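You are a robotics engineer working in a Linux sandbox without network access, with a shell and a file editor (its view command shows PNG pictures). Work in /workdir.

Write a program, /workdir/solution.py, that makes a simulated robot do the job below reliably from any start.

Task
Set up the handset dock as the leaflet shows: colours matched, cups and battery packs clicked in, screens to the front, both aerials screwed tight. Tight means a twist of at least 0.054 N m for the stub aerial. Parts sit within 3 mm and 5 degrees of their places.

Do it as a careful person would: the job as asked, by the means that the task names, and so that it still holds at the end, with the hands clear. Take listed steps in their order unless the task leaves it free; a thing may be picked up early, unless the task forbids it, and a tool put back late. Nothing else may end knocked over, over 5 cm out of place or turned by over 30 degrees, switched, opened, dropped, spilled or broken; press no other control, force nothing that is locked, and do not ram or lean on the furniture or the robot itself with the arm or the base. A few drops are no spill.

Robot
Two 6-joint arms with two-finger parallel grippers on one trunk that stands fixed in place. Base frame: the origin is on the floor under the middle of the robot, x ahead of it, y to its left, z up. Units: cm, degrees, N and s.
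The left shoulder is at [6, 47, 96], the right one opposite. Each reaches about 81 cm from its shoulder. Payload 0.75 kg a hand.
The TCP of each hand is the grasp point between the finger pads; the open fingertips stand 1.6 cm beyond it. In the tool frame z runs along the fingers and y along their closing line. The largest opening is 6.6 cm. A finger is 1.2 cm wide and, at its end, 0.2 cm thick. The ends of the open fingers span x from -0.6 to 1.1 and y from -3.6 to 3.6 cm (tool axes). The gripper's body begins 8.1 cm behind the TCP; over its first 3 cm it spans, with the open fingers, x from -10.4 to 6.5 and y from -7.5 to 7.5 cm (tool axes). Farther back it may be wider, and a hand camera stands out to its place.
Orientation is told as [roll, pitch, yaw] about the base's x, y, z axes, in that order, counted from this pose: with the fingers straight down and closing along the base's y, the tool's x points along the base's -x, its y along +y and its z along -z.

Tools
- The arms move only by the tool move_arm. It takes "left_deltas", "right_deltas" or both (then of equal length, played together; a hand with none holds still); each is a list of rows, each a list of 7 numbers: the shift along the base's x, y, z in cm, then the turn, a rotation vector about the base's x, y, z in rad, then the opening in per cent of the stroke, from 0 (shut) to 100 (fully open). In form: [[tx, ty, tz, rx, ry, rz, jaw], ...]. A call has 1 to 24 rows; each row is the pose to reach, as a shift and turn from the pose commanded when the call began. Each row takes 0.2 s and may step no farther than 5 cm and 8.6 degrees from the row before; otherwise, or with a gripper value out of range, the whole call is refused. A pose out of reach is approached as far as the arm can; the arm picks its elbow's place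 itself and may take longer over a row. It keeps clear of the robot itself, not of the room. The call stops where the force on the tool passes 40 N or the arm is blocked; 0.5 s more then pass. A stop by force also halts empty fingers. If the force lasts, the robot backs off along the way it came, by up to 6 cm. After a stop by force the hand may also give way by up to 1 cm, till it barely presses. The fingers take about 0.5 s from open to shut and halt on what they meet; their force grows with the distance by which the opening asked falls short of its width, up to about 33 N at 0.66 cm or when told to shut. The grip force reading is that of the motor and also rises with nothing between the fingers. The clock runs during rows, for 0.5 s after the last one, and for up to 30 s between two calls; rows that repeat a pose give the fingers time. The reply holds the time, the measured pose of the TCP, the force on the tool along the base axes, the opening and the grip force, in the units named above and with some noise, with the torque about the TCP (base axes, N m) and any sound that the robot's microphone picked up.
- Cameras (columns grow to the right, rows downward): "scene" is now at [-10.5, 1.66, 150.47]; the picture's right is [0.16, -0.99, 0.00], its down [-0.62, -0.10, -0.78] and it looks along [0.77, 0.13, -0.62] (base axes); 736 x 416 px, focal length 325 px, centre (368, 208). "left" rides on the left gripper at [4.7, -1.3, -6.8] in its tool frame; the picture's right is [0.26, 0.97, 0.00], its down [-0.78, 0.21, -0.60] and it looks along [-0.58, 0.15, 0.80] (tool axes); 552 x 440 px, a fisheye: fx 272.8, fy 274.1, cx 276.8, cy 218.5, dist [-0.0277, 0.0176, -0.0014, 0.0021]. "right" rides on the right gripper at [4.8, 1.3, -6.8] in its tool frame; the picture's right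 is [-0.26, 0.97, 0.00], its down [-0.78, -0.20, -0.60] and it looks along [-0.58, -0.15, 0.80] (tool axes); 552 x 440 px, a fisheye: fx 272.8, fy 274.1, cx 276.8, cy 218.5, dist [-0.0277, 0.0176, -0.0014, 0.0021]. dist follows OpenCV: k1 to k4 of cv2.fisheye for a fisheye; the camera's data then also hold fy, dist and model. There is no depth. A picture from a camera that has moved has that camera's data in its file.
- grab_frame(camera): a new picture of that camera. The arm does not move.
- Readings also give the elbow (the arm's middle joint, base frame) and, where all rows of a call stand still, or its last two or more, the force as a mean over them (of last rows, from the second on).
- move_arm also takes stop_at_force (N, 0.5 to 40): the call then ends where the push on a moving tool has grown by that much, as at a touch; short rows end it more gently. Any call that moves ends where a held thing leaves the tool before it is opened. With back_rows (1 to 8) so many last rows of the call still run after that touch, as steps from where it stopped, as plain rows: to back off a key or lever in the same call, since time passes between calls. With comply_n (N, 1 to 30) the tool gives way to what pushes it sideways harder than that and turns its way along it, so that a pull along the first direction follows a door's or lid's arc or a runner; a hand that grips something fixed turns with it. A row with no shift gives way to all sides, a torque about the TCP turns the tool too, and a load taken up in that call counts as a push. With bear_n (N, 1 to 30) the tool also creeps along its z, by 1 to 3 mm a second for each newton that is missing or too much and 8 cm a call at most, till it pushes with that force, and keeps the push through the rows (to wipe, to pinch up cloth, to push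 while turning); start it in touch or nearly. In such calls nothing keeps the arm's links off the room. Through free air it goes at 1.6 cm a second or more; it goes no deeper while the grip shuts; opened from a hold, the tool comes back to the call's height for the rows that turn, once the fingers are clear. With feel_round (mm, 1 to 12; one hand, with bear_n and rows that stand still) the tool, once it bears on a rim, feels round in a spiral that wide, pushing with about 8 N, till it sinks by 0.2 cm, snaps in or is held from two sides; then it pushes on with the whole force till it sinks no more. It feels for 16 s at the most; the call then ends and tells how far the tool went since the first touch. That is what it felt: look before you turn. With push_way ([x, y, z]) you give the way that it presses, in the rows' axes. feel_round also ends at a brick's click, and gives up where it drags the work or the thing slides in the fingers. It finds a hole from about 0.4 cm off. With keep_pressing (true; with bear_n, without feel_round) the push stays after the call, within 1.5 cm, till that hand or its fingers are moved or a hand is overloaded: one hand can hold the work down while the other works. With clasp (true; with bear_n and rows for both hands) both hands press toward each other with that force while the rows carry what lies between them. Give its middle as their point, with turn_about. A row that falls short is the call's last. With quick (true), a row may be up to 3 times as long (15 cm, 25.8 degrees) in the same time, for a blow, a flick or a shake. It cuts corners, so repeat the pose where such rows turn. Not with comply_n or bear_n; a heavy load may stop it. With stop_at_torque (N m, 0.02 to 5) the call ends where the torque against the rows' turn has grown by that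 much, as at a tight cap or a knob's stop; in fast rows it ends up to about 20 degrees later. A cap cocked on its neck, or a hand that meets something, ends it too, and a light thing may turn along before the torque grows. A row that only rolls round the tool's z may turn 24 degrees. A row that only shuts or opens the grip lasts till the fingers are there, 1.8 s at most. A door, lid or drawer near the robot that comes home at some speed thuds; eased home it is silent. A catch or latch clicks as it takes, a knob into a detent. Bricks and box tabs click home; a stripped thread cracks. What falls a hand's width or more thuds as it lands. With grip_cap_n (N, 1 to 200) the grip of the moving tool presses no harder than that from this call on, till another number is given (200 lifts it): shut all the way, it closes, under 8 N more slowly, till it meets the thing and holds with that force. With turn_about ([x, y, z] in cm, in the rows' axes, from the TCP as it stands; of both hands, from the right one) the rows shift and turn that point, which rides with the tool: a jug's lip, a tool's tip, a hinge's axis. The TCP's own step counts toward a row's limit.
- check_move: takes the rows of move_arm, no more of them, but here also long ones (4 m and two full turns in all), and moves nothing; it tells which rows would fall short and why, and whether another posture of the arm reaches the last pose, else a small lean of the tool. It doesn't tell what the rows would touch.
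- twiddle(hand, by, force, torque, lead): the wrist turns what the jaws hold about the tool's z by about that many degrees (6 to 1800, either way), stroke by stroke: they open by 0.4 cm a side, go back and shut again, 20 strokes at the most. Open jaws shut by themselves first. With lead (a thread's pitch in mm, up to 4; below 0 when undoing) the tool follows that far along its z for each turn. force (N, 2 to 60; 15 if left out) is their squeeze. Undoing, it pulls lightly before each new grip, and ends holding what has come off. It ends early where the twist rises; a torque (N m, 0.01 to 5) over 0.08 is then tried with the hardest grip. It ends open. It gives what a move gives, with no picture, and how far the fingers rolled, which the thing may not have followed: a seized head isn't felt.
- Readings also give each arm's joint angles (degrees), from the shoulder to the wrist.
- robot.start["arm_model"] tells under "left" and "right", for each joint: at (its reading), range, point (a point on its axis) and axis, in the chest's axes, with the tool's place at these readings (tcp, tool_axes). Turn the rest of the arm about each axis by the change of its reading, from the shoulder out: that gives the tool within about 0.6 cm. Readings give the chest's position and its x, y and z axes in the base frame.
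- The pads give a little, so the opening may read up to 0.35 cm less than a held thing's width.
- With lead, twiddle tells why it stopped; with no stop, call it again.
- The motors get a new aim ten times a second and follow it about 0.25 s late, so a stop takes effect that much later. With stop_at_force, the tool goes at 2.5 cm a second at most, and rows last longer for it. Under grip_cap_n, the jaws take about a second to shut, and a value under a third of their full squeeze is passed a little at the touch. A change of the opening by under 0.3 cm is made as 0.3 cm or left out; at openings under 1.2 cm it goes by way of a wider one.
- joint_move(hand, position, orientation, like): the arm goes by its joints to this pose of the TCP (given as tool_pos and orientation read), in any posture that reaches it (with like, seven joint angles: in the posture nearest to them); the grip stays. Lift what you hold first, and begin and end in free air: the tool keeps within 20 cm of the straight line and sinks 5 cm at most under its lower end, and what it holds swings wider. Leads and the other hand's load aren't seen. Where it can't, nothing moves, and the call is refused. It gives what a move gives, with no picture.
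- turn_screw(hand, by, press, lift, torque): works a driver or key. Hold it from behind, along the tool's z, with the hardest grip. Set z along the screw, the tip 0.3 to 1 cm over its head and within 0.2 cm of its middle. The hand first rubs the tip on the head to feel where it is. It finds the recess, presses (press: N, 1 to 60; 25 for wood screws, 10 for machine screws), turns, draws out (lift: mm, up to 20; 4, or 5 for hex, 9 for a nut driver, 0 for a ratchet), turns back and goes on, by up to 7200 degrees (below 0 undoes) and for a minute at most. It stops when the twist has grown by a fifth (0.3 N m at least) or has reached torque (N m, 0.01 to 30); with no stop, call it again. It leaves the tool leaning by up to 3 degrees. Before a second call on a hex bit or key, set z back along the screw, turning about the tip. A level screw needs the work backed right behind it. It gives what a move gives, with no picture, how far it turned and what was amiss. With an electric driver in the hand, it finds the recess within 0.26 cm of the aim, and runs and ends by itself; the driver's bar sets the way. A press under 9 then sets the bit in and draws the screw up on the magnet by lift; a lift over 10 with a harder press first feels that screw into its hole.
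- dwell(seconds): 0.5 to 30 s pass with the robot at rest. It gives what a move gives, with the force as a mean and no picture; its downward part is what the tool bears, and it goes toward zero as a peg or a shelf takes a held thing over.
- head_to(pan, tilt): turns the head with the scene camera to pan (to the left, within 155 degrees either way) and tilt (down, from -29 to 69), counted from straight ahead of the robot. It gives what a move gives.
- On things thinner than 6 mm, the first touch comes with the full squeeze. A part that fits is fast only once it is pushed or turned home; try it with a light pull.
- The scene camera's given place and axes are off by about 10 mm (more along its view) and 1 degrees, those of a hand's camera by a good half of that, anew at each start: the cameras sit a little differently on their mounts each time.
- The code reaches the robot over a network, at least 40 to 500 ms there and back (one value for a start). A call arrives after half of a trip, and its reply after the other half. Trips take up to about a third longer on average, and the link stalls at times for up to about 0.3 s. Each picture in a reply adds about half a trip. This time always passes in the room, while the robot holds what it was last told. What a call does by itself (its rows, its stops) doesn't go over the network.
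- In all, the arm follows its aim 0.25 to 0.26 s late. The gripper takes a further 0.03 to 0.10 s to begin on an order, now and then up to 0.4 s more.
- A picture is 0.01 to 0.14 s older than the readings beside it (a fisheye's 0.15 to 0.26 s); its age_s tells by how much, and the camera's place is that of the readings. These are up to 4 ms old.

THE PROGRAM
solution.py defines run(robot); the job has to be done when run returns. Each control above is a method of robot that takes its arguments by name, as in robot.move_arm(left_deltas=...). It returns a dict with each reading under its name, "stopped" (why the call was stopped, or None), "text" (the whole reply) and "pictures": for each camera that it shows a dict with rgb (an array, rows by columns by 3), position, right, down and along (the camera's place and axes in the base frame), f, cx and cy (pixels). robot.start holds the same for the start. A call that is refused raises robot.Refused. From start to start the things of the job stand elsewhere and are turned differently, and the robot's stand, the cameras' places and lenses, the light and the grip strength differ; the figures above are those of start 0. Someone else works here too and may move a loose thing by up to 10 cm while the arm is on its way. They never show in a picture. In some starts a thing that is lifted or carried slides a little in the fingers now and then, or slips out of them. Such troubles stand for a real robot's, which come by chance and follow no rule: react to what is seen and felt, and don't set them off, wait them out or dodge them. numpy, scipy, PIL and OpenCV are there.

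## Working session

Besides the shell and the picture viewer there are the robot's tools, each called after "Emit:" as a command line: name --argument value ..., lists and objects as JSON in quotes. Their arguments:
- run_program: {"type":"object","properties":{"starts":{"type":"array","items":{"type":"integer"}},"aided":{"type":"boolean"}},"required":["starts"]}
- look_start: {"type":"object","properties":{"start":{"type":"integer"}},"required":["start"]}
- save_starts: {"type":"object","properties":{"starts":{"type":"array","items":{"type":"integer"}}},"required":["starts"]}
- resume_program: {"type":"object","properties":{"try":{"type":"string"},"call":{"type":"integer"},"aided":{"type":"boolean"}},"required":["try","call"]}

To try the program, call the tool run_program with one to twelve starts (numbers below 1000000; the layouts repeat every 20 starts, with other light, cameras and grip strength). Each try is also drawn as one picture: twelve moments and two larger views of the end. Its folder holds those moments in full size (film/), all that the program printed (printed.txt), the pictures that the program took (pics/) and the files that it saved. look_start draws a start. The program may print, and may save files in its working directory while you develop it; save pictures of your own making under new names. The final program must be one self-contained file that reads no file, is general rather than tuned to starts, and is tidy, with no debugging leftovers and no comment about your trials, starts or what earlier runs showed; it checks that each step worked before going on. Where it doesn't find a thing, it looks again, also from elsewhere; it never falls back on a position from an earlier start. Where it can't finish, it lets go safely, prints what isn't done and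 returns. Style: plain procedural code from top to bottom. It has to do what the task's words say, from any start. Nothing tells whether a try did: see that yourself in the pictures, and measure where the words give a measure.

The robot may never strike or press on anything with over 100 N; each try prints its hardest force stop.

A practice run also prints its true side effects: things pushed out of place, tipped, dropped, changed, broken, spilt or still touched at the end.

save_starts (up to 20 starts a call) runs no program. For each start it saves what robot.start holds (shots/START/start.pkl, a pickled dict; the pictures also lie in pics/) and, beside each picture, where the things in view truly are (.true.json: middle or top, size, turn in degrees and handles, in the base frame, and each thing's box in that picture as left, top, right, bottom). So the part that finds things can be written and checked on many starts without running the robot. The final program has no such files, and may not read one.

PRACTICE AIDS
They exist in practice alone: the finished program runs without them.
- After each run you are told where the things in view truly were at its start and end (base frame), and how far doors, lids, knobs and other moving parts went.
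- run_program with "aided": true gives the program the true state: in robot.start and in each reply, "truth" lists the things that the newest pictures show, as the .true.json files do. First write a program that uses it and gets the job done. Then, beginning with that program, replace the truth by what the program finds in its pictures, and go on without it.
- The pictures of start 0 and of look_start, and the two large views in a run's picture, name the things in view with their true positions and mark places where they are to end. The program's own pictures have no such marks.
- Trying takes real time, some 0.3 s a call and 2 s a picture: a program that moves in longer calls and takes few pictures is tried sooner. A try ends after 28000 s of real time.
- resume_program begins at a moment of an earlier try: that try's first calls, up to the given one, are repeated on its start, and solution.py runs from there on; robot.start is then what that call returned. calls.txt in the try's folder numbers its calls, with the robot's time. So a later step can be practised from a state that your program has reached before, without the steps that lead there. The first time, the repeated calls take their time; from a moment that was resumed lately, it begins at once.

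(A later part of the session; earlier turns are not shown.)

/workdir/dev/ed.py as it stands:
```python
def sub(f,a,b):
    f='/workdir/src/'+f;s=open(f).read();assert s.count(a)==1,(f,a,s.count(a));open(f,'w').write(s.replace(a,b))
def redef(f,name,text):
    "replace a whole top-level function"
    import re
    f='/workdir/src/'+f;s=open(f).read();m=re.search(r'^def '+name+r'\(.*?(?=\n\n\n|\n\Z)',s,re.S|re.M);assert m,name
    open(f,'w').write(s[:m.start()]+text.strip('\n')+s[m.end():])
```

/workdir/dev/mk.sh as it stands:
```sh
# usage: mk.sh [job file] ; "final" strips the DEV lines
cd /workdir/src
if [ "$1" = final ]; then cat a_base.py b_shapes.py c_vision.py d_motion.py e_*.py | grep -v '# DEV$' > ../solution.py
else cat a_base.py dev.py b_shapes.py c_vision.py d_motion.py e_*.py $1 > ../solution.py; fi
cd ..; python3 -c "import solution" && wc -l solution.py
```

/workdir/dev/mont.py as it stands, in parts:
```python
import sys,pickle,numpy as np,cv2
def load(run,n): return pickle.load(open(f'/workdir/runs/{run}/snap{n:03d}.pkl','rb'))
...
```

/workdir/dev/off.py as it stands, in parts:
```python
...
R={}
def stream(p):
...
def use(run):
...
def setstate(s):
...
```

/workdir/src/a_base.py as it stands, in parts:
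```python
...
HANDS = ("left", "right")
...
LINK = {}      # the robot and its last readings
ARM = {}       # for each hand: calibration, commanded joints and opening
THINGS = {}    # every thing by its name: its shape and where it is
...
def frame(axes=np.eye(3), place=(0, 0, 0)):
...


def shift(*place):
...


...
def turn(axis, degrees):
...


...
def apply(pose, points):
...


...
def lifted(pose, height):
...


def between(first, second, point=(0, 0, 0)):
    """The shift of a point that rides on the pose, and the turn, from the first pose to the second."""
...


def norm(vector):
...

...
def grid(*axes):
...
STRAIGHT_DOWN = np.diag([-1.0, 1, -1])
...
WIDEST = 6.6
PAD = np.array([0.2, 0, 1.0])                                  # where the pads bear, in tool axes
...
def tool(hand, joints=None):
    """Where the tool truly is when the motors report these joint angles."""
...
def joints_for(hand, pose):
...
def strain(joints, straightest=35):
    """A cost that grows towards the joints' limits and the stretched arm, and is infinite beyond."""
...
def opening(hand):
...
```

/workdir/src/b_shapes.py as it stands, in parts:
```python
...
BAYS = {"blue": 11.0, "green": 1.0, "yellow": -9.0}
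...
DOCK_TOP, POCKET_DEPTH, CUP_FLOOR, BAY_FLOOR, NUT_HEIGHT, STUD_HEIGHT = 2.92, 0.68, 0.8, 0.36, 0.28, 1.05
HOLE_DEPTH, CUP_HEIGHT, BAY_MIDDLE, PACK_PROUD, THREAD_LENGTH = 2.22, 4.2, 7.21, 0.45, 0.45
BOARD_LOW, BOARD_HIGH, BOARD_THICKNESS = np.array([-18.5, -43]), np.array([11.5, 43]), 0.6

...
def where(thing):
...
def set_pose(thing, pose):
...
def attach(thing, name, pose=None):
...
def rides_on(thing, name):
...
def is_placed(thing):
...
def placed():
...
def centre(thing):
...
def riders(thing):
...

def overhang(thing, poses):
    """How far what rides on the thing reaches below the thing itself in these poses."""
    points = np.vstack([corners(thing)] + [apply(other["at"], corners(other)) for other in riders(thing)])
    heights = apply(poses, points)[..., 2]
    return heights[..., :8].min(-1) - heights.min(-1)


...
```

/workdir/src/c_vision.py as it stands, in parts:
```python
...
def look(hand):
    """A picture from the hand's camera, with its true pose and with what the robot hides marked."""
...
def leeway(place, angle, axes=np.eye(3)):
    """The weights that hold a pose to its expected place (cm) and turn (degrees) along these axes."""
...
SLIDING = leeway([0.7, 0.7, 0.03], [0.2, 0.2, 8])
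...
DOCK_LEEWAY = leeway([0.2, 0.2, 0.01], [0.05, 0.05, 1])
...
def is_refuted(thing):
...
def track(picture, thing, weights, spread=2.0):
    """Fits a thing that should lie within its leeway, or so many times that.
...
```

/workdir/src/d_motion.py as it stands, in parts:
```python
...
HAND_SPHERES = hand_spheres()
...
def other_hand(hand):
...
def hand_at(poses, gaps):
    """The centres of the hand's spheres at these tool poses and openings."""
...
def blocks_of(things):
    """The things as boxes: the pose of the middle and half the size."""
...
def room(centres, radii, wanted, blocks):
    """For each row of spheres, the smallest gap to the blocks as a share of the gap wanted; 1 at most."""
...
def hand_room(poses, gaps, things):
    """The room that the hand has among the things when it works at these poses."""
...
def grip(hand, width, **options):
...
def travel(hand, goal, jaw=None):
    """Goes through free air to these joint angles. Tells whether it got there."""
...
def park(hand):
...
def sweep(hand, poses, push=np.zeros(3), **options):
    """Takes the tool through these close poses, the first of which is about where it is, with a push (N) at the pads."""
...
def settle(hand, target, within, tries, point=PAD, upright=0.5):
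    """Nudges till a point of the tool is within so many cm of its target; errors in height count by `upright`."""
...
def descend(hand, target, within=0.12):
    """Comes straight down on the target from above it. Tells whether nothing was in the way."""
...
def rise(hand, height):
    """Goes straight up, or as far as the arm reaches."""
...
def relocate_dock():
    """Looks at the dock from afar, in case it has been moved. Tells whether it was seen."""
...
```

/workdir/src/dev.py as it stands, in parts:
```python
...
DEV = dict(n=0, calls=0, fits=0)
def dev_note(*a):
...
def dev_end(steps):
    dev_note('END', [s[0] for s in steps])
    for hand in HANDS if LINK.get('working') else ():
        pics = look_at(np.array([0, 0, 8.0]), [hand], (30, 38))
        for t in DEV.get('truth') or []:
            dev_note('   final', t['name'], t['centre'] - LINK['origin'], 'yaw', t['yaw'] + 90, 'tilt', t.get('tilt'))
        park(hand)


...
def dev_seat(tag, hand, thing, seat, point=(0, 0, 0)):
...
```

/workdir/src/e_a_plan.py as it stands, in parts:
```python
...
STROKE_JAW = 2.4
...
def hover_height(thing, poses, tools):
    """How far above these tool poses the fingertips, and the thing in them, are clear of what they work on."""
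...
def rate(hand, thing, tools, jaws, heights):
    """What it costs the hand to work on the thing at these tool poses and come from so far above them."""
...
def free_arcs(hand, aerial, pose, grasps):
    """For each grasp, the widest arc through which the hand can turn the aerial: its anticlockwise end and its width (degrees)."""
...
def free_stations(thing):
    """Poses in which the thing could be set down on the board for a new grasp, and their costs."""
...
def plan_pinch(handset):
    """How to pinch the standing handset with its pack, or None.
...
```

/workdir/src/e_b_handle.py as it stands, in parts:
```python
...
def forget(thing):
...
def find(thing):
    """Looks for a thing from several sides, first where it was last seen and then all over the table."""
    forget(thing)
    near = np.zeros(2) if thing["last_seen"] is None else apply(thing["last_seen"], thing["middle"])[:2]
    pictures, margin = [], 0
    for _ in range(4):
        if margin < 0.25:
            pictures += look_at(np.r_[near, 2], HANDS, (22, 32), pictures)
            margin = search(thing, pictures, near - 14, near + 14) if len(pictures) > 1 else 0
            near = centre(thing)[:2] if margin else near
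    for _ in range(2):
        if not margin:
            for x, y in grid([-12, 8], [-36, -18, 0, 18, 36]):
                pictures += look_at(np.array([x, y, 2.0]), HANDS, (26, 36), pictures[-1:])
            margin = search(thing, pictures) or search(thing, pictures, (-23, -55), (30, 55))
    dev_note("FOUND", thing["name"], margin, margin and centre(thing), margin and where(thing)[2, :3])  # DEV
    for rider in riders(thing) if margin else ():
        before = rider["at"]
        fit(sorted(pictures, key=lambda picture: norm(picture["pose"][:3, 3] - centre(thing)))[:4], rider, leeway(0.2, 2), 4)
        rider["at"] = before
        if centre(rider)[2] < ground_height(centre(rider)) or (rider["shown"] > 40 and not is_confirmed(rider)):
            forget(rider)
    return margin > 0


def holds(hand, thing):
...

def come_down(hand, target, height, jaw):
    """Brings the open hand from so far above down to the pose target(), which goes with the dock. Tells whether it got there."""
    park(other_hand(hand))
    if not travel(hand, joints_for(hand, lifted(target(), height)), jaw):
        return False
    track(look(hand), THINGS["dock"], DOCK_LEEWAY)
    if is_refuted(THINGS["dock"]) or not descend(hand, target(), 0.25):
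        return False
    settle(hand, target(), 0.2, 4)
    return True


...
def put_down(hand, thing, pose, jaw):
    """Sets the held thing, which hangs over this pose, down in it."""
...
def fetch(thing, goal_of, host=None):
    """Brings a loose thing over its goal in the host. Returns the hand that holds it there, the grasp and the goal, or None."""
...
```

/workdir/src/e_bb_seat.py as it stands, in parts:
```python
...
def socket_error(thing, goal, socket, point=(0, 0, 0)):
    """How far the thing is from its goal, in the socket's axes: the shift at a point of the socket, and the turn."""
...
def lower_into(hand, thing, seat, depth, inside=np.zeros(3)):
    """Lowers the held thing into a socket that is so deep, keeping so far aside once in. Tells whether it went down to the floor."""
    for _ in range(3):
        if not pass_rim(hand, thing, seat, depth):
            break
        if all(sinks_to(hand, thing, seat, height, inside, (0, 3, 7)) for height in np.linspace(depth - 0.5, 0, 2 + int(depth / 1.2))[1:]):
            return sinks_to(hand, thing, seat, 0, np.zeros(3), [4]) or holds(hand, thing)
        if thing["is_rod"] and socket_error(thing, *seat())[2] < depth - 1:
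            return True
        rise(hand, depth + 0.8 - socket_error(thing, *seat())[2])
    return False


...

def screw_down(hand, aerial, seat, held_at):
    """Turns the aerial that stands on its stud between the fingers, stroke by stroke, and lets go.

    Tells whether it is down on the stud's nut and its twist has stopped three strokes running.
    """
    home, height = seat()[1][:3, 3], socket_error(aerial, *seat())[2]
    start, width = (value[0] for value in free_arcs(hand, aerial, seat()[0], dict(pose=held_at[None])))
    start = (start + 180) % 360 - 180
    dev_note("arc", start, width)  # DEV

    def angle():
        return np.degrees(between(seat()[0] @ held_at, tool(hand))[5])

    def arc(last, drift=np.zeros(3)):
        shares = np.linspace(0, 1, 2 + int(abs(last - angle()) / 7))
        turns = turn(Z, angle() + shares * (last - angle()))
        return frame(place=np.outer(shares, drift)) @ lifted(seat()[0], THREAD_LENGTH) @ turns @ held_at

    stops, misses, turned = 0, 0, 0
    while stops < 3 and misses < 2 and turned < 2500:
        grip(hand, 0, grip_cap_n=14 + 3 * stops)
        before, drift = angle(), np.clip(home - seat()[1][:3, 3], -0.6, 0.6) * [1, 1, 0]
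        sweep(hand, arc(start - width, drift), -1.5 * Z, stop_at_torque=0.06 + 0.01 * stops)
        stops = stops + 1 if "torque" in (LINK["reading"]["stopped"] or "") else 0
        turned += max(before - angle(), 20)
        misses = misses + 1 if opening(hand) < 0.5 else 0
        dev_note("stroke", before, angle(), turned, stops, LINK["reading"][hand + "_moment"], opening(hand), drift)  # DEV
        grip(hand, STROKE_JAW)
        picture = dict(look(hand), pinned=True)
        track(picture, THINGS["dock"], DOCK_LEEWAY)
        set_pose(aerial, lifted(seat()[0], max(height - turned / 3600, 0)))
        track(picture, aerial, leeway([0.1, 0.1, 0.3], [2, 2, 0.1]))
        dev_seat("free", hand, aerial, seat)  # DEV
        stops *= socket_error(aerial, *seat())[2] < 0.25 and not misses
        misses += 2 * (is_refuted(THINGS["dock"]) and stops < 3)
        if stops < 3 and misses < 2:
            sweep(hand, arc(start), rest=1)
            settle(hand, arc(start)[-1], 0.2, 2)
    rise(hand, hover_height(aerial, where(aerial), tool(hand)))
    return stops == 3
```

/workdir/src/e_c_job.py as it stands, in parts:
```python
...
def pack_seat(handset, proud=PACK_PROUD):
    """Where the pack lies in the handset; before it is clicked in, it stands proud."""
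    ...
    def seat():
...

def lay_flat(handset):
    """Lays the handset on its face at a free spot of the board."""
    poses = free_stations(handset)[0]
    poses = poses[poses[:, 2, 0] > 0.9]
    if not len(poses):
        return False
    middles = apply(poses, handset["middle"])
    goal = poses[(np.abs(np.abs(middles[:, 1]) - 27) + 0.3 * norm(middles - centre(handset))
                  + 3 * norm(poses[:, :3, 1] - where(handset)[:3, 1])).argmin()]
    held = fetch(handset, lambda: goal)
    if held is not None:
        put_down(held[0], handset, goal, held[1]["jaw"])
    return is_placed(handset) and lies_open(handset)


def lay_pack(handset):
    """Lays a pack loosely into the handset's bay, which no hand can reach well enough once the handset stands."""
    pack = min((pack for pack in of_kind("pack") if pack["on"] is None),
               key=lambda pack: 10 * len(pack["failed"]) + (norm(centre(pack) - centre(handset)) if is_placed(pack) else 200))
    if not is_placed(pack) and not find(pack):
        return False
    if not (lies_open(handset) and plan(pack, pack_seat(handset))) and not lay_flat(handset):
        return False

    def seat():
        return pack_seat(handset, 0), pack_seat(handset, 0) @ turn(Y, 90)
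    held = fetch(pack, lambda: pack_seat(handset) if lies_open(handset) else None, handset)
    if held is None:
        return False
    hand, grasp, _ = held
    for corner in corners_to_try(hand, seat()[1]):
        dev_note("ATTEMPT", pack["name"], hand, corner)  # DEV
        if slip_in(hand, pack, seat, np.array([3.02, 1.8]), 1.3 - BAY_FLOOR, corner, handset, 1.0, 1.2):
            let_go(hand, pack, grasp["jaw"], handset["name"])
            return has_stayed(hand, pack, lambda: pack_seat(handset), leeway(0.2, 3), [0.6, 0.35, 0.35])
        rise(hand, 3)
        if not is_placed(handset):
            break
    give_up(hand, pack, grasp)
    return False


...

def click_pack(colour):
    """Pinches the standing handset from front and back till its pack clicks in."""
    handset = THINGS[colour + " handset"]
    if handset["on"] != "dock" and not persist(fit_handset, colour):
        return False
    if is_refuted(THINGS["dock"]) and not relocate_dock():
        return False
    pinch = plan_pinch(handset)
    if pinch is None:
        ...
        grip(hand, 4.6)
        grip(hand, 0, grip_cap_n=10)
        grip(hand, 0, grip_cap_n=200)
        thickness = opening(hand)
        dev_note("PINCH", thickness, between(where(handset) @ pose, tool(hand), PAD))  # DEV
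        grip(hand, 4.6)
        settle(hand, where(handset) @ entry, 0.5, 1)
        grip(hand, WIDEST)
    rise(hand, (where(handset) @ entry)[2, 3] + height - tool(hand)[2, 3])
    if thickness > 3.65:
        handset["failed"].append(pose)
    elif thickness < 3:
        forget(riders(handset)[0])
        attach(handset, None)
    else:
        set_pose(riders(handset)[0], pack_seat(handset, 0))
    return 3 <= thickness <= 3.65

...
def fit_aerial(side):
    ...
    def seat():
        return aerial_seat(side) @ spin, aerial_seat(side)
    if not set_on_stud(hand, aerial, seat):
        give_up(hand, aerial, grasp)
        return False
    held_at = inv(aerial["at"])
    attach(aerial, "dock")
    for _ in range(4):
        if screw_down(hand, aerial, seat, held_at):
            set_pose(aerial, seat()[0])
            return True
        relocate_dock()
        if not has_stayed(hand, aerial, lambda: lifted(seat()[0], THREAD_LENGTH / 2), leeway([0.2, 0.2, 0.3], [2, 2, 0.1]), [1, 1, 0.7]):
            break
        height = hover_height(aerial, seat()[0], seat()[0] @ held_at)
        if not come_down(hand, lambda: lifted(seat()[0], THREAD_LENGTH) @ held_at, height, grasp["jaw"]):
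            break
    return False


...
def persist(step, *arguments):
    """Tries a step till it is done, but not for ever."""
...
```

```bash
cd /workdir; ls runs/022_start20 | head -20; grep -E "final (green handset|battery)" runs/022_start20/log.txt | cut -c1-150 | head; cat > dev/pin.py <<'E'
import sys
from off import *
for run,n in (('022_start31',658),('022_start20',595)):
    use(run)
    for k,left,s in stream(R['d']+'/steps.pkl'):
        if k==n: setstate(s)
    handset=THINGS['green handset']
    others=[o for o in placed() if o is not handset and not rides_on(o,handset['name'])]
    print(run,[ARM[h]['stand'][:3,3] for h in HANDS])
    for h in HANDS: ARM[h]['base']=ARM[h]['stand']
    tilt,roll,flip,y,z=grid([6,9,12,15],np.arange(-40,41,2.5),[-90,90],[-0.6,0,0.6],[-0.4,0,0.4,0.8]).T
    # y,z: place of the fingertips
    poses=turn(Y,-7+0*tilt)@frame(place=np.c_[np.full(len(y),0.5),y,BAY_MIDDLE+z])@turn(Y,7-tilt)@turn(X,roll)@turn(Z,flip)@frame(STRAIGHT_DOWN)@shift(-0.2,0,-1.55)
    tools=where(handset)@poses
    gap=room(hand_at(tools,np.full(len(y),4.0)),HAND_SPHERES[:,3],np.full(len(HAND_SPHERES),3.0),blocks_of(others))*3
    for hand in HANDS:
        J=np.degrees(joints_for(hand,tools)); ok=np.isfinite(strain(np.radians(J),25))
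        for t in (6,9,12,15):
            for zz in (-0.4,0,0.4,0.8):
                row=[]
                for yy in (0,0.6):
                  for need in (30,35):
                    m=ok&(tilt==t)&(z==zz)&(np.abs(y)<=yy)&(J[:,2]>need)
                    if m.any():
                        k=np.flatnonzero(m)[gap[m].argmax()]; row.append(f'y{yy} e{need}: gap {gap[k]:5.2f} roll {roll[k]:5.1f} f{flip[k]:3.0f} J6 {J[k,5]:4.0f}')
                if row and (hand=='right')==(run[-2:]=='31'): print(hand,t,zz,' | '.join(row))
E
cd dev; python3 pin.py
```

```text
calls.pkl
calls.txt
film
film.png
fits.pkl
log.txt
pics
printed.txt
solution.py
states.pkl
steps.pkl
022_start31 [array([-51.02,  51.03,  20.24]), array([-50.46, -43.28,  20.39])]
right 6 -0.4 y0 e30: gap -1.17 roll  40.0 f-90 J6  106 | y0 e35: gap -1.17 roll  40.0 f-90 J6  106 | y0.6 e30: gap -0.57 roll  40.0 f-90 J6  105 | y0.6 e35: gap -0.57 roll  40.0 f-90 J6  105
right 6 0 y0 e30: gap -0.90 roll  27.5 f-90 J6  122 | y0 e35: gap -1.12 roll  30.0 f-90 J6  119 | y0.6 e30: gap -0.30 roll  25.0 f-90 J6  124 | y0.6 e35: gap -0.57 roll  40.0 f-90 J6  105
right 6 0.4 y0 e30: gap -0.50 roll  27.5 f-90 J6  122 | y0 e35: gap -0.95 roll  30.0 f-90 J6  120 | y0.6 e30: gap  0.08 roll  25.0 f-90 J6  124 | y0.6 e35: gap -0.31 roll  27.5 f-90 J6  121
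right 6 0.8 y0 e30: gap -0.13 roll  27.5 f-90 J6  123 | y0 e35: gap -0.60 roll  30.0 f-90 J6  120 | y0.6 e30: gap  0.46 roll  25.0 f-90 J6  124 | y0.6 e35: gap  0.04 roll  27.5 f-90 J6  121
right 9 -0.4 y0 e30: gap -0.52 roll  22.5 f-90 J6  125 | y0 e35: gap -0.75 roll  25.0 f-90 J6  123 | y0.6 e30: gap -0.22 roll  22.5 f-90 J6  124 | y0.6 e35: gap -0.60 roll  40.0 f-90 J6  102
right 9 0 y0 e30: gap -0.16 roll  22.5 f-90 J6  126 | y0 e35: gap -0.46 roll  25.0 f-90 J6  123 | y0.6 e30: gap  0.16 roll  22.5 f-90 J6  125 | y0.6 e35: gap -0.30 roll  25.0 f-90 J6  122
right 9 0.4 y0 e30: gap -0.17 roll  25.0 f-90 J6  123 | y0 e35: gap -0.17 roll  25.0 f-90 J6  123 | y0.6 e30: gap  0.47 roll  22.5 f-90 J6  125 | y0.6 e35: gap  0.09 roll  25.0 f-90 J6  122
right 9 0.8 y0 e30: gap  0.17 roll  25.0 f-90 J6  124 | y0 e35: gap  0.17 roll  25.0 f-90 J6  124 | y0.6 e30: gap  0.82 roll  22.5 f-90 J6  125 | y0.6 e35: gap  0.47 roll  25.0 f-90 J6  123
right 12 -0.4 y0 e30: gap -0.10 roll  20.0 f-90 J6  127 | y0 e35: gap -0.53 roll  22.5 f-90 J6  125 | y0.6 e30: gap  0.47 roll  17.5 f-90 J6  128 | y0.6 e35: gap  0.09 roll  20.0 f-90 J6  126
right 12 0 y0 e30: gap  0.30 roll  20.0 f-90 J6  127 | y0 e35: gap -0.17 roll  22.5 f-90 J6  125 | y0.6 e30: gap  0.86 roll  17.5 f-90 J6  128 | y0.6 e35: gap  0.45 roll  20.0 f-90 J6  126
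right 12 0.4 y0 e30: gap  0.69 roll  20.0 f-90 J6  127 | y0 e35: gap  0.20 roll  22.5 f-90 J6  125 | y0.6 e30: gap  1.26 roll  17.5 f-90 J6  128 | y0.6 e35: gap  0.82 roll  20.0 f-90 J6  126
right 12 0.8 y0 e30: gap  1.09 roll  20.0 f-90 J6  127 | y0 e35: gap  0.59 roll  22.5 f-90 J6  125 | y0.6 e30: gap  1.65 roll  17.5 f-90 J6  129 | y0.6 e35: gap  1.19 roll  20.0 f-90 J6  127
right 15 -0.4 y0 e30: gap  0.91 roll  15.0 f-90 J6  131 | y0 e35: gap  0.39 roll  17.5 f-90 J6  129 | y0.6 e30: gap  0.91 roll  15.0 f-90 J6  130 | y0.6 e35: gap  0.43 roll  17.5 f-90 J6  128
right 15 0 y0 e30: gap  1.31 roll  15.0 f-90 J6  131 | y0 e35: gap  0.79 roll  17.5 f-90 J6  129 | y0.6 e30: gap  1.31 roll  15.0 f-90 J6  130 | y0.6 e35: gap  0.82 roll  17.5 f-90 J6  128
right 15 0.4 y0 e30: gap  1.19 roll  17.5 f-90 J6  129 | y0 e35: gap  1.19 roll  17.5 f-90 J6  129 | y0.6 e30: gap  1.71 roll  15.0 f-90 J6  130 | y0.6 e35: gap  1.22 roll  17.5 f-90 J6  129
right 15 0.8 y0 e30: gap  1.59 roll  17.5 f-90 J6  129 | y0 e35: gap  1.59 roll  17.5 f-90 J6  129 | y0.6 e30: gap  2.11 roll  15.0 f-90 J6  130 | y0.6 e35: gap  1.61 roll  17.5 f-90 J6  129
022_start20 [array([-49.75,  46.01,  20.27]), array([-50.43, -47.81,  20.87])]
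left 6 -0.4 y0 e30: gap -1.17 roll -40.0 f 90 J6 -107 | y0 e35: gap -1.17 roll -40.0 f 90 J6 -107 | y0.6 e30: gap -0.57 roll -40.0 f 90 J6 -105 | y0.6 e35: gap -0.57 roll -40.0 f 90 J6 -105
left 6 0 y0 e30: gap -0.90 roll -27.5 f 90 J6 -123 | y0 e35: gap -1.12 roll -30.0 f 90 J6 -120 | y0.6 e30: gap -0.30 roll -25.0 f 90 J6 -124 | y0.6 e35: gap -0.57 roll -40.0 f 90 J6 -106
left 6 0.4 y0 e30: gap -0.50 roll -27.5 f 90 J6 -123 | y0 e35: gap -0.95 roll -30.0 f 90 J6 -120 | y0.6 e30: gap  0.08 roll -25.0 f 90 J6 -125 | y0.6 e35: gap -0.31 roll -27.5 f 90 J6 -122
left 6 0.8 y0 e30: gap -0.13 roll -27.5 f 90 J6 -123 | y0 e35: gap -0.60 roll -30.0 f 90 J6 -121 | y0.6 e30: gap  0.46 roll -25.0 f 90 J6 -125 | y0.6 e35: gap  0.04 roll -27.5 f 90 J6 -122
left 9 -0.4 y0 e30: gap -0.52 roll -22.5 f 90 J6 -126 | y0 e35: gap -0.75 roll -25.0 f 90 J6 -124 | y0.6 e30: gap -0.22 roll -22.5 f 90 J6 -125 | y0.6 e35: gap -0.22 roll -22.5 f 90 J6 -125
left 9 0 y0 e30: gap -0.16 roll -22.5 f 90 J6 -127 | y0 e35: gap -0.46 roll -25.0 f 90 J6 -124 | y0.6 e30: gap  0.16 roll -22.5 f 90 J6 -126 | y0.6 e35: gap  0.16 roll -22.5 f 90 J6 -126
left 9 0.4 y0 e30: gap  0.22 roll -22.5 f 90 J6 -127 | y0 e35: gap -0.17 roll -25.0 f 90 J6 -124 | y0.6 e30: gap  0.47 roll -22.5 f 90 J6 -126 | y0.6 e35: gap  0.47 roll -22.5 f 90 J6 -126
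left 9 0.8 y0 e30: gap  0.60 roll -22.5 f 90 J6 -127 | y0 e35: gap  0.17 roll -25.0 f 90 J6 -124 | y0.6 e30: gap  0.82 roll -22.5 f 90 J6 -126 | y0.6 e35: gap  0.47 roll -25.0 f 90 J6 -124
left 12 -0.4 y0 e30: gap -0.10 roll -20.0 f 90 J6 -128 | y0 e35: gap -0.53 roll -22.5 f 90 J6 -126 | y0.6 e30: gap  0.47 roll -17.5 f 90 J6 -129 | y0.6 e35: gap  0.09 roll -20.0 f 90 J6 -127
left 12 0 y0 e30: gap  0.30 roll -20.0 f 90 J6 -128 | y0 e35: gap -0.17 roll -22.5 f 90 J6 -126 | y0.6 e30: gap  0.86 roll -17.5 f 90 J6 -129 | y0.6 e35: gap  0.45 roll -20.0 f 90 J6 -127
left 12 0.4 y0 e30: gap  0.69 roll -20.0 f 90 J6 -128 | y0 e35: gap  0.20 roll -22.5 f 90 J6 -126 | y0.6 e30: gap  1.26 roll -17.5 f 90 J6 -130 | y0.6 e35: gap  0.82 roll -20.0 f 90 J6 -128
left 12 0.8 y0 e30: gap  1.09 roll -20.0 f 90 J6 -128 | y0 e35: gap  0.59 roll -22.5 f 90 J6 -126 | y0.6 e30: gap  1.65 roll -17.5 f 90 J6 -130 | y0.6 e35: gap  1.19 roll -20.0 f 90 J6 -128
left 15 -0.4 y0 e30: gap  0.91 roll -15.0 f 90 J6 -132 | y0 e35: gap  0.39 roll -17.5 f 90 J6 -130 | y0.6 e30: gap  0.91 roll -15.0 f 90 J6 -131 | y0.6 e35: gap  0.91 roll -15.0 f 90 J6 -131
left 15 0 y0 e30: gap  1.31 roll -15.0 f 90 J6 -132 | y0 e35: gap  0.79 roll -17.5 f 90 J6 -130 | y0.6 e30: gap  1.31 roll -15.0 f 90 J6 -132 | y0.6 e35: gap  0.82 roll -17.5 f 90 J6 -130
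left 15 0.4 y0 e30: gap  1.71 roll -15.0 f 90 J6 -132 | y0 e35: gap  1.19 roll -17.5 f 90 J6 -130 | y0.6 e30: gap  1.71 roll -15.0 f 90 J6 -132 | y0.6 e35: gap  1.22 roll -17.5 f 90 J6 -130
left 15 0.8 y0 e30: gap  1.59 roll -17.5 f 90 J6 -130 | y0 e35: gap  1.59 roll -17.5 f 90 J6 -130 | y0.6 e30: gap  2.11 roll -15.0 f 90 J6 -132 | y0.6 e35: gap  1.61 roll -17.5 f 90 J6 -130
```

```bash
cd /workdir; cp -r src keep/src_ctx8; cat dev/ed.py; python3 - <<'E'
import sys; sys.path.insert(0,'dev')
from ed import *
redef('e_a_plan.py','plan_pinch','''def plan_pinch(handset):
    """How to pinch the standing handset with its pack, or None.

    Returns the hand, its poses (in the handset's axes) to come down in and to pinch in, and the height to come from.
    Where the arm is too short for a square pinch, it comes down askew and the handset leans towards it in its cup.
    """
    leans = np.array([(0, pitch) for pitch in range(-20, 21, 5)] + [(7, pitch) for pitch in (-5, -2.5, 0, 2.5)])
    rolls = np.arange(-60, 61, 2.5)
    variant, y, z, roll, flip = grid(np.arange(len(leans)), [-0.7, 0, 0.7], [0, 0.3, 0.6, 1.3], rolls, [-90, 90]).T
    lean, pitch = leans[variant.astype(int)].T
    poses = turn(Y, -lean) @ frame(place=np.c_[np.full(len(y), 0.5), y, BAY_MIDDLE + z]) @ turn(X, roll) @ turn(Y, pitch)
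    poses = poses @ turn(Z, flip) @ frame(STRAIGHT_DOWN) @ shift(*-PAD)
    tools, jaws = where(handset) @ poses, np.full(len(poses), WIDEST)
    own, heights = hand_room(tools, jaws, [handset] + riders(handset)), hover_height(handset, where(handset), tools)
    to_enter = 0.5 * (pitch / 20) ** 2 + 0.1 * np.hypot(y, z) + np.where((own > 0.25) & (lean == 0), (1 - own) ** 2, np.inf)
    to_pinch = (pitch / 4) ** 2 + 0.5 * (lean / 7) ** 2 + 2 * y ** 2 + np.where(z < 1, 4 * z ** 2, np.inf)
    to_enter, to_pinch = (np.reshape([cost + rate(hand, handset, tools, jaws, above) for hand in HANDS], (2, -1, 2 * len(rolls)))
                          for cost, above in ((to_enter, heights), (to_pinch, 0 * heights)))
    total = to_enter.min(1) + to_pinch.min(1)
    side, k = np.unravel_index(total.argmin(), total.shape)
    entry, pinch = (k + total.shape[1] * cost[side, :, k].argmin() for cost in (to_enter, to_pinch))
    dev_note("pinch", handset["name"], HANDS[side], total.min(), "entry", pitch[entry], y[entry], z[entry], "pinch", lean[pinch], pitch[pinch], y[pinch], z[pinch], "roll", roll[k], np.degrees(joints_for(HANDS[side], np.array([lifted(tools[entry], heights[entry]), tools[entry], tools[pinch]]))[:, 2]).round())  # DEV
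    return (HANDS[side], poses[entry], poses[pinch], heights[entry]) if np.isfinite(total.min()) else None
''')
E
sh dev/mk.sh; cat > dev/pin2.py <<'E'
import sys,time
from off import *
for run,n in (('022_start31',658),('022_start20',595),('022_start33',477),('022_start21',451)):
    use(run)
    for k,left,s in stream(R['d']+'/steps.pkl'):
        if k==n: setstate(s)
    for h in HANDS: ARM[h]['base']=ARM[h]['stand']
    for c in BAYS:
        t=time.time();plan_pinch(THINGS[c+' handset'])
    print(open('log.txt').read(),time.time()-t)
E
cd dev; python3 pin2.py
```

```text
def sub(f,a,b):
    f='/workdir/src/'+f;s=open(f).read();assert s.count(a)==1,(f,a,s.count(a));open(f,'w').write(s.replace(a,b))
def redef(f,name,text):
    "replace a whole top-level function"
    import re
    f='/workdir/src/'+f;s=open(f).read();m=re.search(r'^def '+name+r'\(.*?(?=\n\n\n|\n\Z)',s,re.S|re.M);assert m,name
    open(f,'w').write(s[:m.start()]+text.strip('\n')+s[m.end():])
2144 solution.py
[0 1167s cpu1] pinch blue handset left 0.19 entry 0.0 0.0 0.0 pinch 0.0 0.0 0.0 0.0 roll -60.0 [54. 57. 57.]
[0 1167s cpu2] pinch green handset right 8.06 entry -20.0 -0.7 1.3 pinch 7.0 -5.0 -0.7 0.6 roll 20.0 [35. 46. 37.]
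[0 1167s cpu3] pinch yellow handset right 0.07 entry 0.0 0.0 0.0 pinch 0.0 0.0 0.0 0.0 roll 37.5 [51. 59. 59.]
 0.662891149520874
[0 1157s cpu3] pinch blue handset left 0.06 entry 0.0 0.0 0.0 pinch 0.0 0.0 0.0 0.0 roll -35.0 [51. 59. 59.]
[0 1157s cpu4] pinch green handset left 7.97 entry -20.0 0.7 1.3 pinch 7.0 -5.0 0.7 0.6 roll -20.0 [35. 47. 37.]
[0 1157s cpu5] pinch yellow handset right 0.13 entry 0.0 0.0 0.0 pinch 0.0 0.0 0.0 0.0 roll 55.0 [55. 59. 59.]
 0.6504960060119629
[0 732s cpu6] pinch blue handset left 0.01 entry 0.0 0.0 0.0 pinch 0.0 0.0 0.0 0.0 roll -10.0 [50. 60. 60.]
[0 732s cpu7] pinch green handset right 0.56 entry -5.0 -0.7 0.6 pinch 0.0 0.0 0.0 0.0 roll 12.5 [46. 56. 47.]
[0 732s cpu8] pinch yellow handset right 0.0 entry 0.0 0.0 0.0 pinch 0.0 0.0 0.0 0.0 roll 0.0 [55. 65. 65.]
 0.9974606037139893
[0 804s cpu9] pinch blue handset left 0.03 entry 0.0 0.0 0.0 pinch 0.0 0.0 0.0 0.0 roll -27.5 [52. 61. 61.]
[0 804s cpu10] pinch green handset right 0.0 entry 0.0 0.0 0.0 pinch 0.0 0.0 0.0 0.0 roll 10.0 [51. 62. 62.]
[0 804s cpu11] pinch yellow handset right 0.0 entry 0.0 0.0 0.0 pinch 0.0 0.0 0.0 0.0 roll 0.0 [68. 76. 76.]
 0.9893777370452881
```

```bash
cd /workdir; python3 - <<'E'
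import sys; sys.path.insert(0,'dev')
from ed import *
redef('e_c_job.py','lay_flat','''def set_on_board(handset, up):
    """Sets the handset down at a free spot of the board with this axis up."""
    poses = free_stations(handset)[0]
    poses = poses[poses[:, 2, :3] @ up > 0.9]
    if not len(poses):
        return False
    middles = apply(poses, handset["middle"])
    goal = poses[(np.abs(np.abs(middles[:, 1]) - 27) + 0.3 * norm(middles - centre(handset))
                  + 3 * norm(poses[:, :3, 1] - where(handset)[:3, 1])).argmin()]
    held = fetch(handset, lambda: goal)
    if held is not None:
        put_down(held[0], handset, goal, held[1]["jaw"])
    return held is not None and is_placed(handset)
''')
sub('e_c_job.py','not lay_flat(handset)','not set_on_board(handset, X)')
redef('e_c_job.py','click_pack','''def pinch(handset):
    """Pinches the standing handset from front and back. Tells whether its pack has clicked in."""
    if not riders(handset) or (is_refuted(THINGS["dock"]) and not relocate_dock()):
        return False
    move = plan_pinch(handset) if is_placed(handset) or find(handset) else None
    if move is None or not riders(handset) or where(handset)[2, 2] < 0.9:
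        return False
    hand, entry, pose, height = move
    pack, clicks, thickness = riders(handset)[0], LINK["clicks"], WIDEST
    if come_down(hand, THINGS[handset["on"] or handset["name"]], lambda: where(handset) @ entry, height, WIDEST):
        for depth in (0, 0.4):
            settle(hand, lifted(where(handset) @ pose, -depth), 0.2, 4, upright=1)
            grip(hand, 4.6)
            grip(hand, 0, grip_cap_n=10)
            grip(hand, 0, grip_cap_n=200)
            thickness = opening(hand)
            dev_note("PINCH", thickness, between(where(handset) @ pose, tool(hand), PAD))  # DEV
            grip(hand, 4.6)
            if LINK["clicks"] > clicks or thickness < CLICKED_THICKNESS:
                break
        settle(hand, where(handset) @ entry, 0.5, 1)
        grip(hand, WIDEST)
    rise(hand, (where(handset) @ entry)[2, 3] + height - tool(hand)[2, 3])
    if thickness < CLICKED_THICKNESS - 0.5:
        forget(pack)
        attach(handset, None)
    elif LINK["clicks"] > clicks or thickness < CLICKED_THICKNESS:
        set_pose(pack, pack_seat(handset, 0))
    return is_clicked(pack)


def click_pack(colour):
    """Clicks the pack into the handset in its cup. If the arm can't do it there, the handset is taken out for it and put back."""
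    handset = THINGS[colour + " handset"]
    if not any(is_clicked(pack) for pack in riders(handset)):
        if handset["on"] != "dock" and not persist(fit_handset, colour):
            return False
        if not (pinch(handset) or pinch(handset) or (riders(handset) and set_on_board(handset, Z) and pinch(handset))):
            return False
    return handset["on"] == "dock" or persist(fit_handset, colour)
''')
sub('b_shapes.py','''BOARD_LOW, BOARD_HIGH''','''CLICKED_THICKNESS = 3.47     # the most that the grip reads across a handset whose pack is in
BOARD_LOW, BOARD_HIGH''')
sub('b_shapes.py','''def overhang(''','''def is_clicked(pack):
    return pack["on"] in THINGS and pack["at"][0, 3] < BAY_FLOOR + PACK_PROUD / 2


def overhang(''')
sub('e_b_handle.py','''    for rider in riders(thing) if margin else ():
''','''    for rider in [rider for rider in riders(thing) if margin and not is_clicked(rider)]:
''')
redef('e_b_handle.py','come_down','''def come_down(hand, host, target, height, jaw):
    """Brings the open hand from so far above down to the pose target(), which goes with the host. Tells whether it got there."""
    park(other_hand(hand))
    if not travel(hand, joints_for(hand, lifted(target(), height)), jaw):
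        return False
    if not is_in_place(look(hand), host) or not descend(hand, target(), 0.25):
        return False
    settle(hand, target(), 0.2, 4)
    return True
''')
redef('e_b_handle.py','inspect','''def is_in_place(picture, host):
    """Sees where the dock or a handset on the board lies now. Tells whether nothing speaks against its being about where it was."""
    if host is THINGS["dock"]:
        return track(picture, host, DOCK_LEEWAY) or not is_refuted(host)
    if track(picture, host, SLIDING) is False:
        forget(host)
    return is_placed(host)


def inspect(hand, thing, host=None):
    """Sees how the thing lies in the fingers, and where the thing lies that is to take it. Tells whether both are about as expected."""
    if not holds(hand, thing):
        return False
    picture = look(hand)
    if track(picture, thing, leeway([0.25, 0.08, 0.25], [1.5, 4, 1.5], tool(hand)[:3, :3]), 3.5) is False:
        return False
    return host is None or is_in_place(picture, host)
''')
sub('e_c_job.py','''    rise(hand, (where(handset) @ entry)[2, 3] + height - tool(hand)[2, 3])
''','''    rise(hand, level - tool(hand)[2, 3])
''')
sub('e_c_job.py','''    pack, clicks, thickness = riders(handset)[0], LINK["clicks"], WIDEST
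''','''    pack, clicks, thickness, level = riders(handset)[0], LINK["clicks"], WIDEST, (where(handset) @ entry)[2, 3] + height
''')
sub('e_c_job.py','come_down(hand, lambda: lifted(seat()[0], THREAD','come_down(hand, dock, lambda: lifted(seat()[0], THREAD')
redef('e_bb_seat.py','screw_down','''def screw_down(hand, aerial, seat, held_at):
    """Turns the aerial that stands on its stud between the fingers, stroke by stroke, and lets go.

    Tells whether it is down on the stud's nut and tight: its twist has stopped three strokes running,
    or the hard grip has slid round it for turns on end, which takes more twist than is asked for.
    """
    home, height = seat()[1][:3, 3], socket_error(aerial, *seat())[2]
    start, width = (value[0] for value in free_arcs(hand, aerial, seat()[0], dict(pose=held_at[None])))
    start = (start + 180) % 360 - 180
    dev_note("arc", start, width)  # DEV

    def angle():
        return np.degrees(between(seat()[0] @ held_at, tool(hand))[5])

    def arc(last, drift=np.zeros(3)):
        shares = np.linspace(0, 1, 2 + int(abs(last - angle()) / 7))
        turns = turn(Z, angle() + shares * (last - angle()))
        return frame(place=np.outer(shares, drift)) @ lifted(seat()[0], THREAD_LENGTH) @ turns @ held_at

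    stops, misses, turned, is_tight = 0, 0, 0, False
    while not is_tight and misses < 2 and turned < 2500:
        grip(hand, 0, grip_cap_n=28)
        before, drift = angle(), np.clip(home - seat()[1][:3, 3], -0.6, 0.6) * [1, 1, 0]
        sweep(hand, arc(start - width, drift), -1.5 * Z, stop_at_torque=0.06 + 0.01 * stops)
        stops = stops + 1 if "torque" in (LINK["reading"]["stopped"] or "") else 0
        turned += max(before - angle(), 20)
        misses = misses + 1 if opening(hand) < 0.5 else 0
        dev_note("stroke", before, angle(), turned, stops, LINK["reading"][hand + "_moment"], opening(hand), drift, LINK["reading"][hand + "_finger_force"])  # DEV
        grip(hand, STROKE_JAW)
        picture = dict(look(hand), pinned=True)
        misses += 2 * (not is_in_place(picture, THINGS["dock"]))
        set_pose(aerial, lifted(seat()[0], max(height - turned / 3600, 0)))
        is_down = track(picture, aerial, leeway([0.1, 0.1, 0.3], [2, 2, 0.1])) and socket_error(aerial, *seat())[2] < 0.25
        is_tight = is_down and not misses and (stops >= 3 or turned > 2300)
        dev_seat("free", hand, aerial, seat)  # DEV
        if not is_tight and misses < 2:
            sweep(hand, arc(start), rest=1)
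            settle(hand, arc(start)[-1], 0.2, 2)
    for _ in range(2 if is_tight and seat()[1][1, 3] < 0 else 0):  # DEV
        sweep(hand, arc(start), rest=1)  # DEV
        settle(hand, arc(start)[-1], 0.2, 2)  # DEV
        grip(hand, 0, grip_cap_n=200)  # DEV
        sweep(hand, arc(start - min(width, 45)), -1.5 * Z)  # DEV
        dev_note("stroke EXTRA", LINK["reading"][hand + "_moment"])  # DEV
        grip(hand, STROKE_JAW)  # DEV
        track(dict(look(hand), pinned=True), aerial, leeway([0.1, 0.1, 0.3], [2, 2, 0.1]))  # DEV
    rise(hand, hover_height(aerial, where(aerial), tool(hand)))
    return is_tight
''')
sub('e_bb_seat.py','stop_at_torque=0.06 + 0.01 * stops','stop_at_torque=0.06 + 0.01 * min(stops, 2)')
sub('dev.py',"'yaw', t['yaw'] + 90, 'tilt', t.get('tilt'))\n        park","'yaw', t.get('yaw', 0) + 90, 'tilt', t.get('tilt'))\n        park")
E
grep -n "has_stayed" -A3 src/e_b_handle.py | head -12; sh dev/mk.sh; cd dev; sed -i 's/^for run,n in .*/for run,n in (("022_start31",658),):/' pin2.py; python3 pin2.py
```

```text
168:def has_stayed(hand, thing, seat, weights, within):
169-    """Looks, from elsewhere too if need be, whether the thing that was let go is within so many cm of its seat."""
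170-    host, pictures, seen = THINGS[thing["on"]], [look(hand)], None
171-    for attempt in range(3):
2153 solution.py
[0 1167s cpu1] pinch blue handset left 0.19 entry 0.0 0.0 0.0 pinch 0.0 0.0 0.0 0.0 roll -60.0 [54. 57. 57.]
[0 1167s cpu2] pinch green handset right 8.06 entry -20.0 -0.7 1.3 pinch 7.0 -5.0 -0.7 0.6 roll 20.0 [35. 46. 37.]
[0 1167s cpu3] pinch yellow handset right 0.07 entry 0.0 0.0 0.0 pinch 0.0 0.0 0.0 0.0 roll 37.5 [51. 59. 59.]
 0.6655228137969971Traceback (most recent call last):
  File "<stdin>", line 59, in <module>
  File "/workdir/dev/ed.py", line 2, in sub
    f='/workdir/src/'+f;s=open(f).read();assert s.count(a)==1,(f,a,s.count(a));open(f,'w').write(s.replace(a,b))
                                                ^^^^^^^^^^^^^
AssertionError: ('/workdir/src/b_shapes.py', 'BOARD_LOW, BOARD_HIGH', 2)
```

```bash
cd /workdir; python3 - <<'E'
import sys; sys.path.insert(0,'dev')
from ed import *
sub('b_shapes.py','''BOARD_LOW, BOARD_HIGH, BOARD_THICKNESS''','''CLICKED_THICKNESS = 3.47     # the most that the grip reads across a handset whose pack is in
BOARD_LOW, BOARD_HIGH, BOARD_THICKNESS''')
sub('b_shapes.py','''def overhang(''','''def is_clicked(pack):
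    return pack["on"] in THINGS and pack["at"][0, 3] < BAY_FLOOR + PACK_PROUD / 2


def overhang(''')
sub('e_b_handle.py','''    for rider in riders(thing) if margin else ():
''','''    for rider in [rider for rider in riders(thing) if margin and not is_clicked(rider)]:
''')
redef('e_b_handle.py','come_down','''def come_down(hand, host, target, height, jaw):
    """Brings the open hand from so far above down to the pose target(), which goes with the host. Tells whether it got there."""
    park(other_hand(hand))
    if not travel(hand, joints_for(hand, lifted(target(), height)), jaw):
        return False
    if not is_in_place(look(hand), host) or not descend(hand, target(), 0.25):
        return False
    settle(hand, target(), 0.2, 4)
    return True
''')
redef('e_b_handle.py','inspect','''def is_in_place(picture, host):
    """Sees where the dock or a handset on the board lies now. Tells whether nothing speaks against its being about where it was."""
    if host is THINGS["dock"]:
        return track(picture, host, DOCK_LEEWAY) or not is_refuted(host)
    if track(picture, host, SLIDING) is False:
        forget(host)
    return is_placed(host)


def inspect(hand, thing, host=None):
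    """Sees how the thing lies in the fingers, and where the thing lies that is to take it. Tells whether both are about as expected."""
    if not holds(hand, thing):
        return False
    picture = look(hand)
    if track(picture, thing, leeway([0.25, 0.08, 0.25], [1.5, 4, 1.5], tool(hand)[:3, :3]), 3.5) is False:
        return False
    return host is None or is_in_place(picture, host)
''')
sub('e_c_job.py','''    rise(hand, (where(handset) @ entry)[2, 3] + height - tool(hand)[2, 3])
''','''    rise(hand, level - tool(hand)[2, 3])
''')
sub('e_c_job.py','''    pack, clicks, thickness = riders(handset)[0], LINK["clicks"], WIDEST
''','''    pack, clicks, thickness, level = riders(handset)[0], LINK["clicks"], WIDEST, (where(handset) @ entry)[2, 3] + height
''')
sub('e_c_job.py','come_down(hand, lambda: lifted(seat()[0], THREAD','come_down(hand, dock, lambda: lifted(seat()[0], THREAD')
redef('e_bb_seat.py','screw_down','''def screw_down(hand, aerial, seat, held_at):
    """Turns the aerial that stands on its stud between the fingers, stroke by stroke, and lets go.

    Tells whether it is down on the stud's nut and tight: its twist has stopped three strokes running,
    or the hard grip has slid round it for turns on end, which takes more twist than is asked for.
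    """
    home, height = seat()[1][:3, 3], socket_error(aerial, *seat())[2]
    start, width = (value[0] for value in free_arcs(hand, aerial, seat()[0], dict(pose=held_at[None])))
    start = (start + 180) % 360 - 180
    dev_note("arc", start, width)  # DEV

    def angle():
        return np.degrees(between(seat()[0] @ held_at, tool(hand))[5])

    def arc(last, drift=np.zeros(3)):
        shares = np.linspace(0, 1, 2 + int(abs(last - angle()) / 7))
        turns = turn(Z, angle() + shares * (last - angle()))
        return frame(place=np.outer(shares, drift)) @ lifted(seat()[0], THREAD_LENGTH) @ turns @ held_at

    stops, misses, turned, is_tight = 0, 0, 0, False
    while not is_tight and misses < 2 and turned < 2500:
        grip(hand, 0, grip_cap_n=28)
        before, drift = angle(), np.clip(home - seat()[1][:3, 3], -0.6, 0.6) * [1, 1, 0]
        sweep(hand, arc(start - width, drift), -1.5 * Z, stop_at_torque=0.06 + 0.01 * min(stops, 2))
        stops = stops + 1 if "torque" in (LINK["reading"]["stopped"] or "") else 0
        turned += max(before - angle(), 30)
        misses = misses + 1 if opening(hand) < 0.5 else 0
        dev_note("stroke", before, angle(), turned, stops, LINK["reading"][hand + "_moment"], opening(hand), drift, LINK["reading"][hand + "_finger_force"])  # DEV
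        grip(hand, STROKE_JAW)
        picture = dict(look(hand), pinned=True)
        misses += 2 * (not is_in_place(picture, THINGS["dock"]))
        set_pose(aerial, lifted(seat()[0], max(height - turned / 3600, 0)))
        track(picture, aerial, leeway([0.1, 0.1, 0.3], [2, 2, 0.1]))
        is_tight = socket_error(aerial, *seat())[2] < 0.25 and not misses and (stops >= 3 or turned > 2300)
        dev_seat("free", hand, aerial, seat)  # DEV
        if not is_tight and misses < 2:
            sweep(hand, arc(start), rest=1)
            settle(hand, arc(start)[-1], 0.2, 2)
    for _ in range(2 if is_tight and seat()[1][1, 3] < 0 else 0):  # DEV
        sweep(hand, arc(start), rest=1)  # DEV
        settle(hand, arc(start)[-1], 0.2, 2)  # DEV
        grip(hand, 0, grip_cap_n=200)  # DEV
        sweep(hand, arc(start - min(width, 45)), -1.5 * Z)  # DEV
        dev_note("stroke EXTRA", LINK["reading"][hand + "_moment"])  # DEV
        grip(hand, STROKE_JAW)  # DEV
        track(dict(look(hand), pinned=True), aerial, leeway([0.1, 0.1, 0.3], [2, 2, 0.1]))  # DEV
    rise(hand, hover_height(aerial, where(aerial), tool(hand)))
    return is_tight
''')
sub('dev.py',"'yaw', t['yaw'] + 90, 'tilt', t.get('tilt'))\n        park","'yaw', t.get('yaw', 0) + 90, 'tilt', t.get('tilt'))\n        park")
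sub('e_c_job.py','''    for _ in range(4):
        if screw_down''','''    for _ in range(3):
        if screw_down''')
E
sh dev/mk.sh; grep -n "lay_flat\|lies_open" solution.py; python3 - <<'E'
# crude check for undefined global names
import ast,builtins,sys
sys.path.insert(0,'/workdir'); import solution,dis,types
def walk(c):
    for i in dis.get_instructions(c):
        if i.opname=='LOAD_GLOBAL' and not hasattr(solution,i.argval) and not hasattr(builtins,i.argval): print('undefined',i.argval,c.co_name)
    for k in c.co_consts:
        if isinstance(k,types.CodeType): walk(k)
walk(compile(open('/workdir/solution.py').read(),'s','exec'))
E
```

```text
2169 solution.py
1954:def lies_open(handset):
1979:    if not (lies_open(handset) and plan(pack, pack_seat(handset))) and not set_on_board(handset, X):
1984:    held = fetch(pack, lambda: pack_seat(handset) if lies_open(handset) else None, handset)
```

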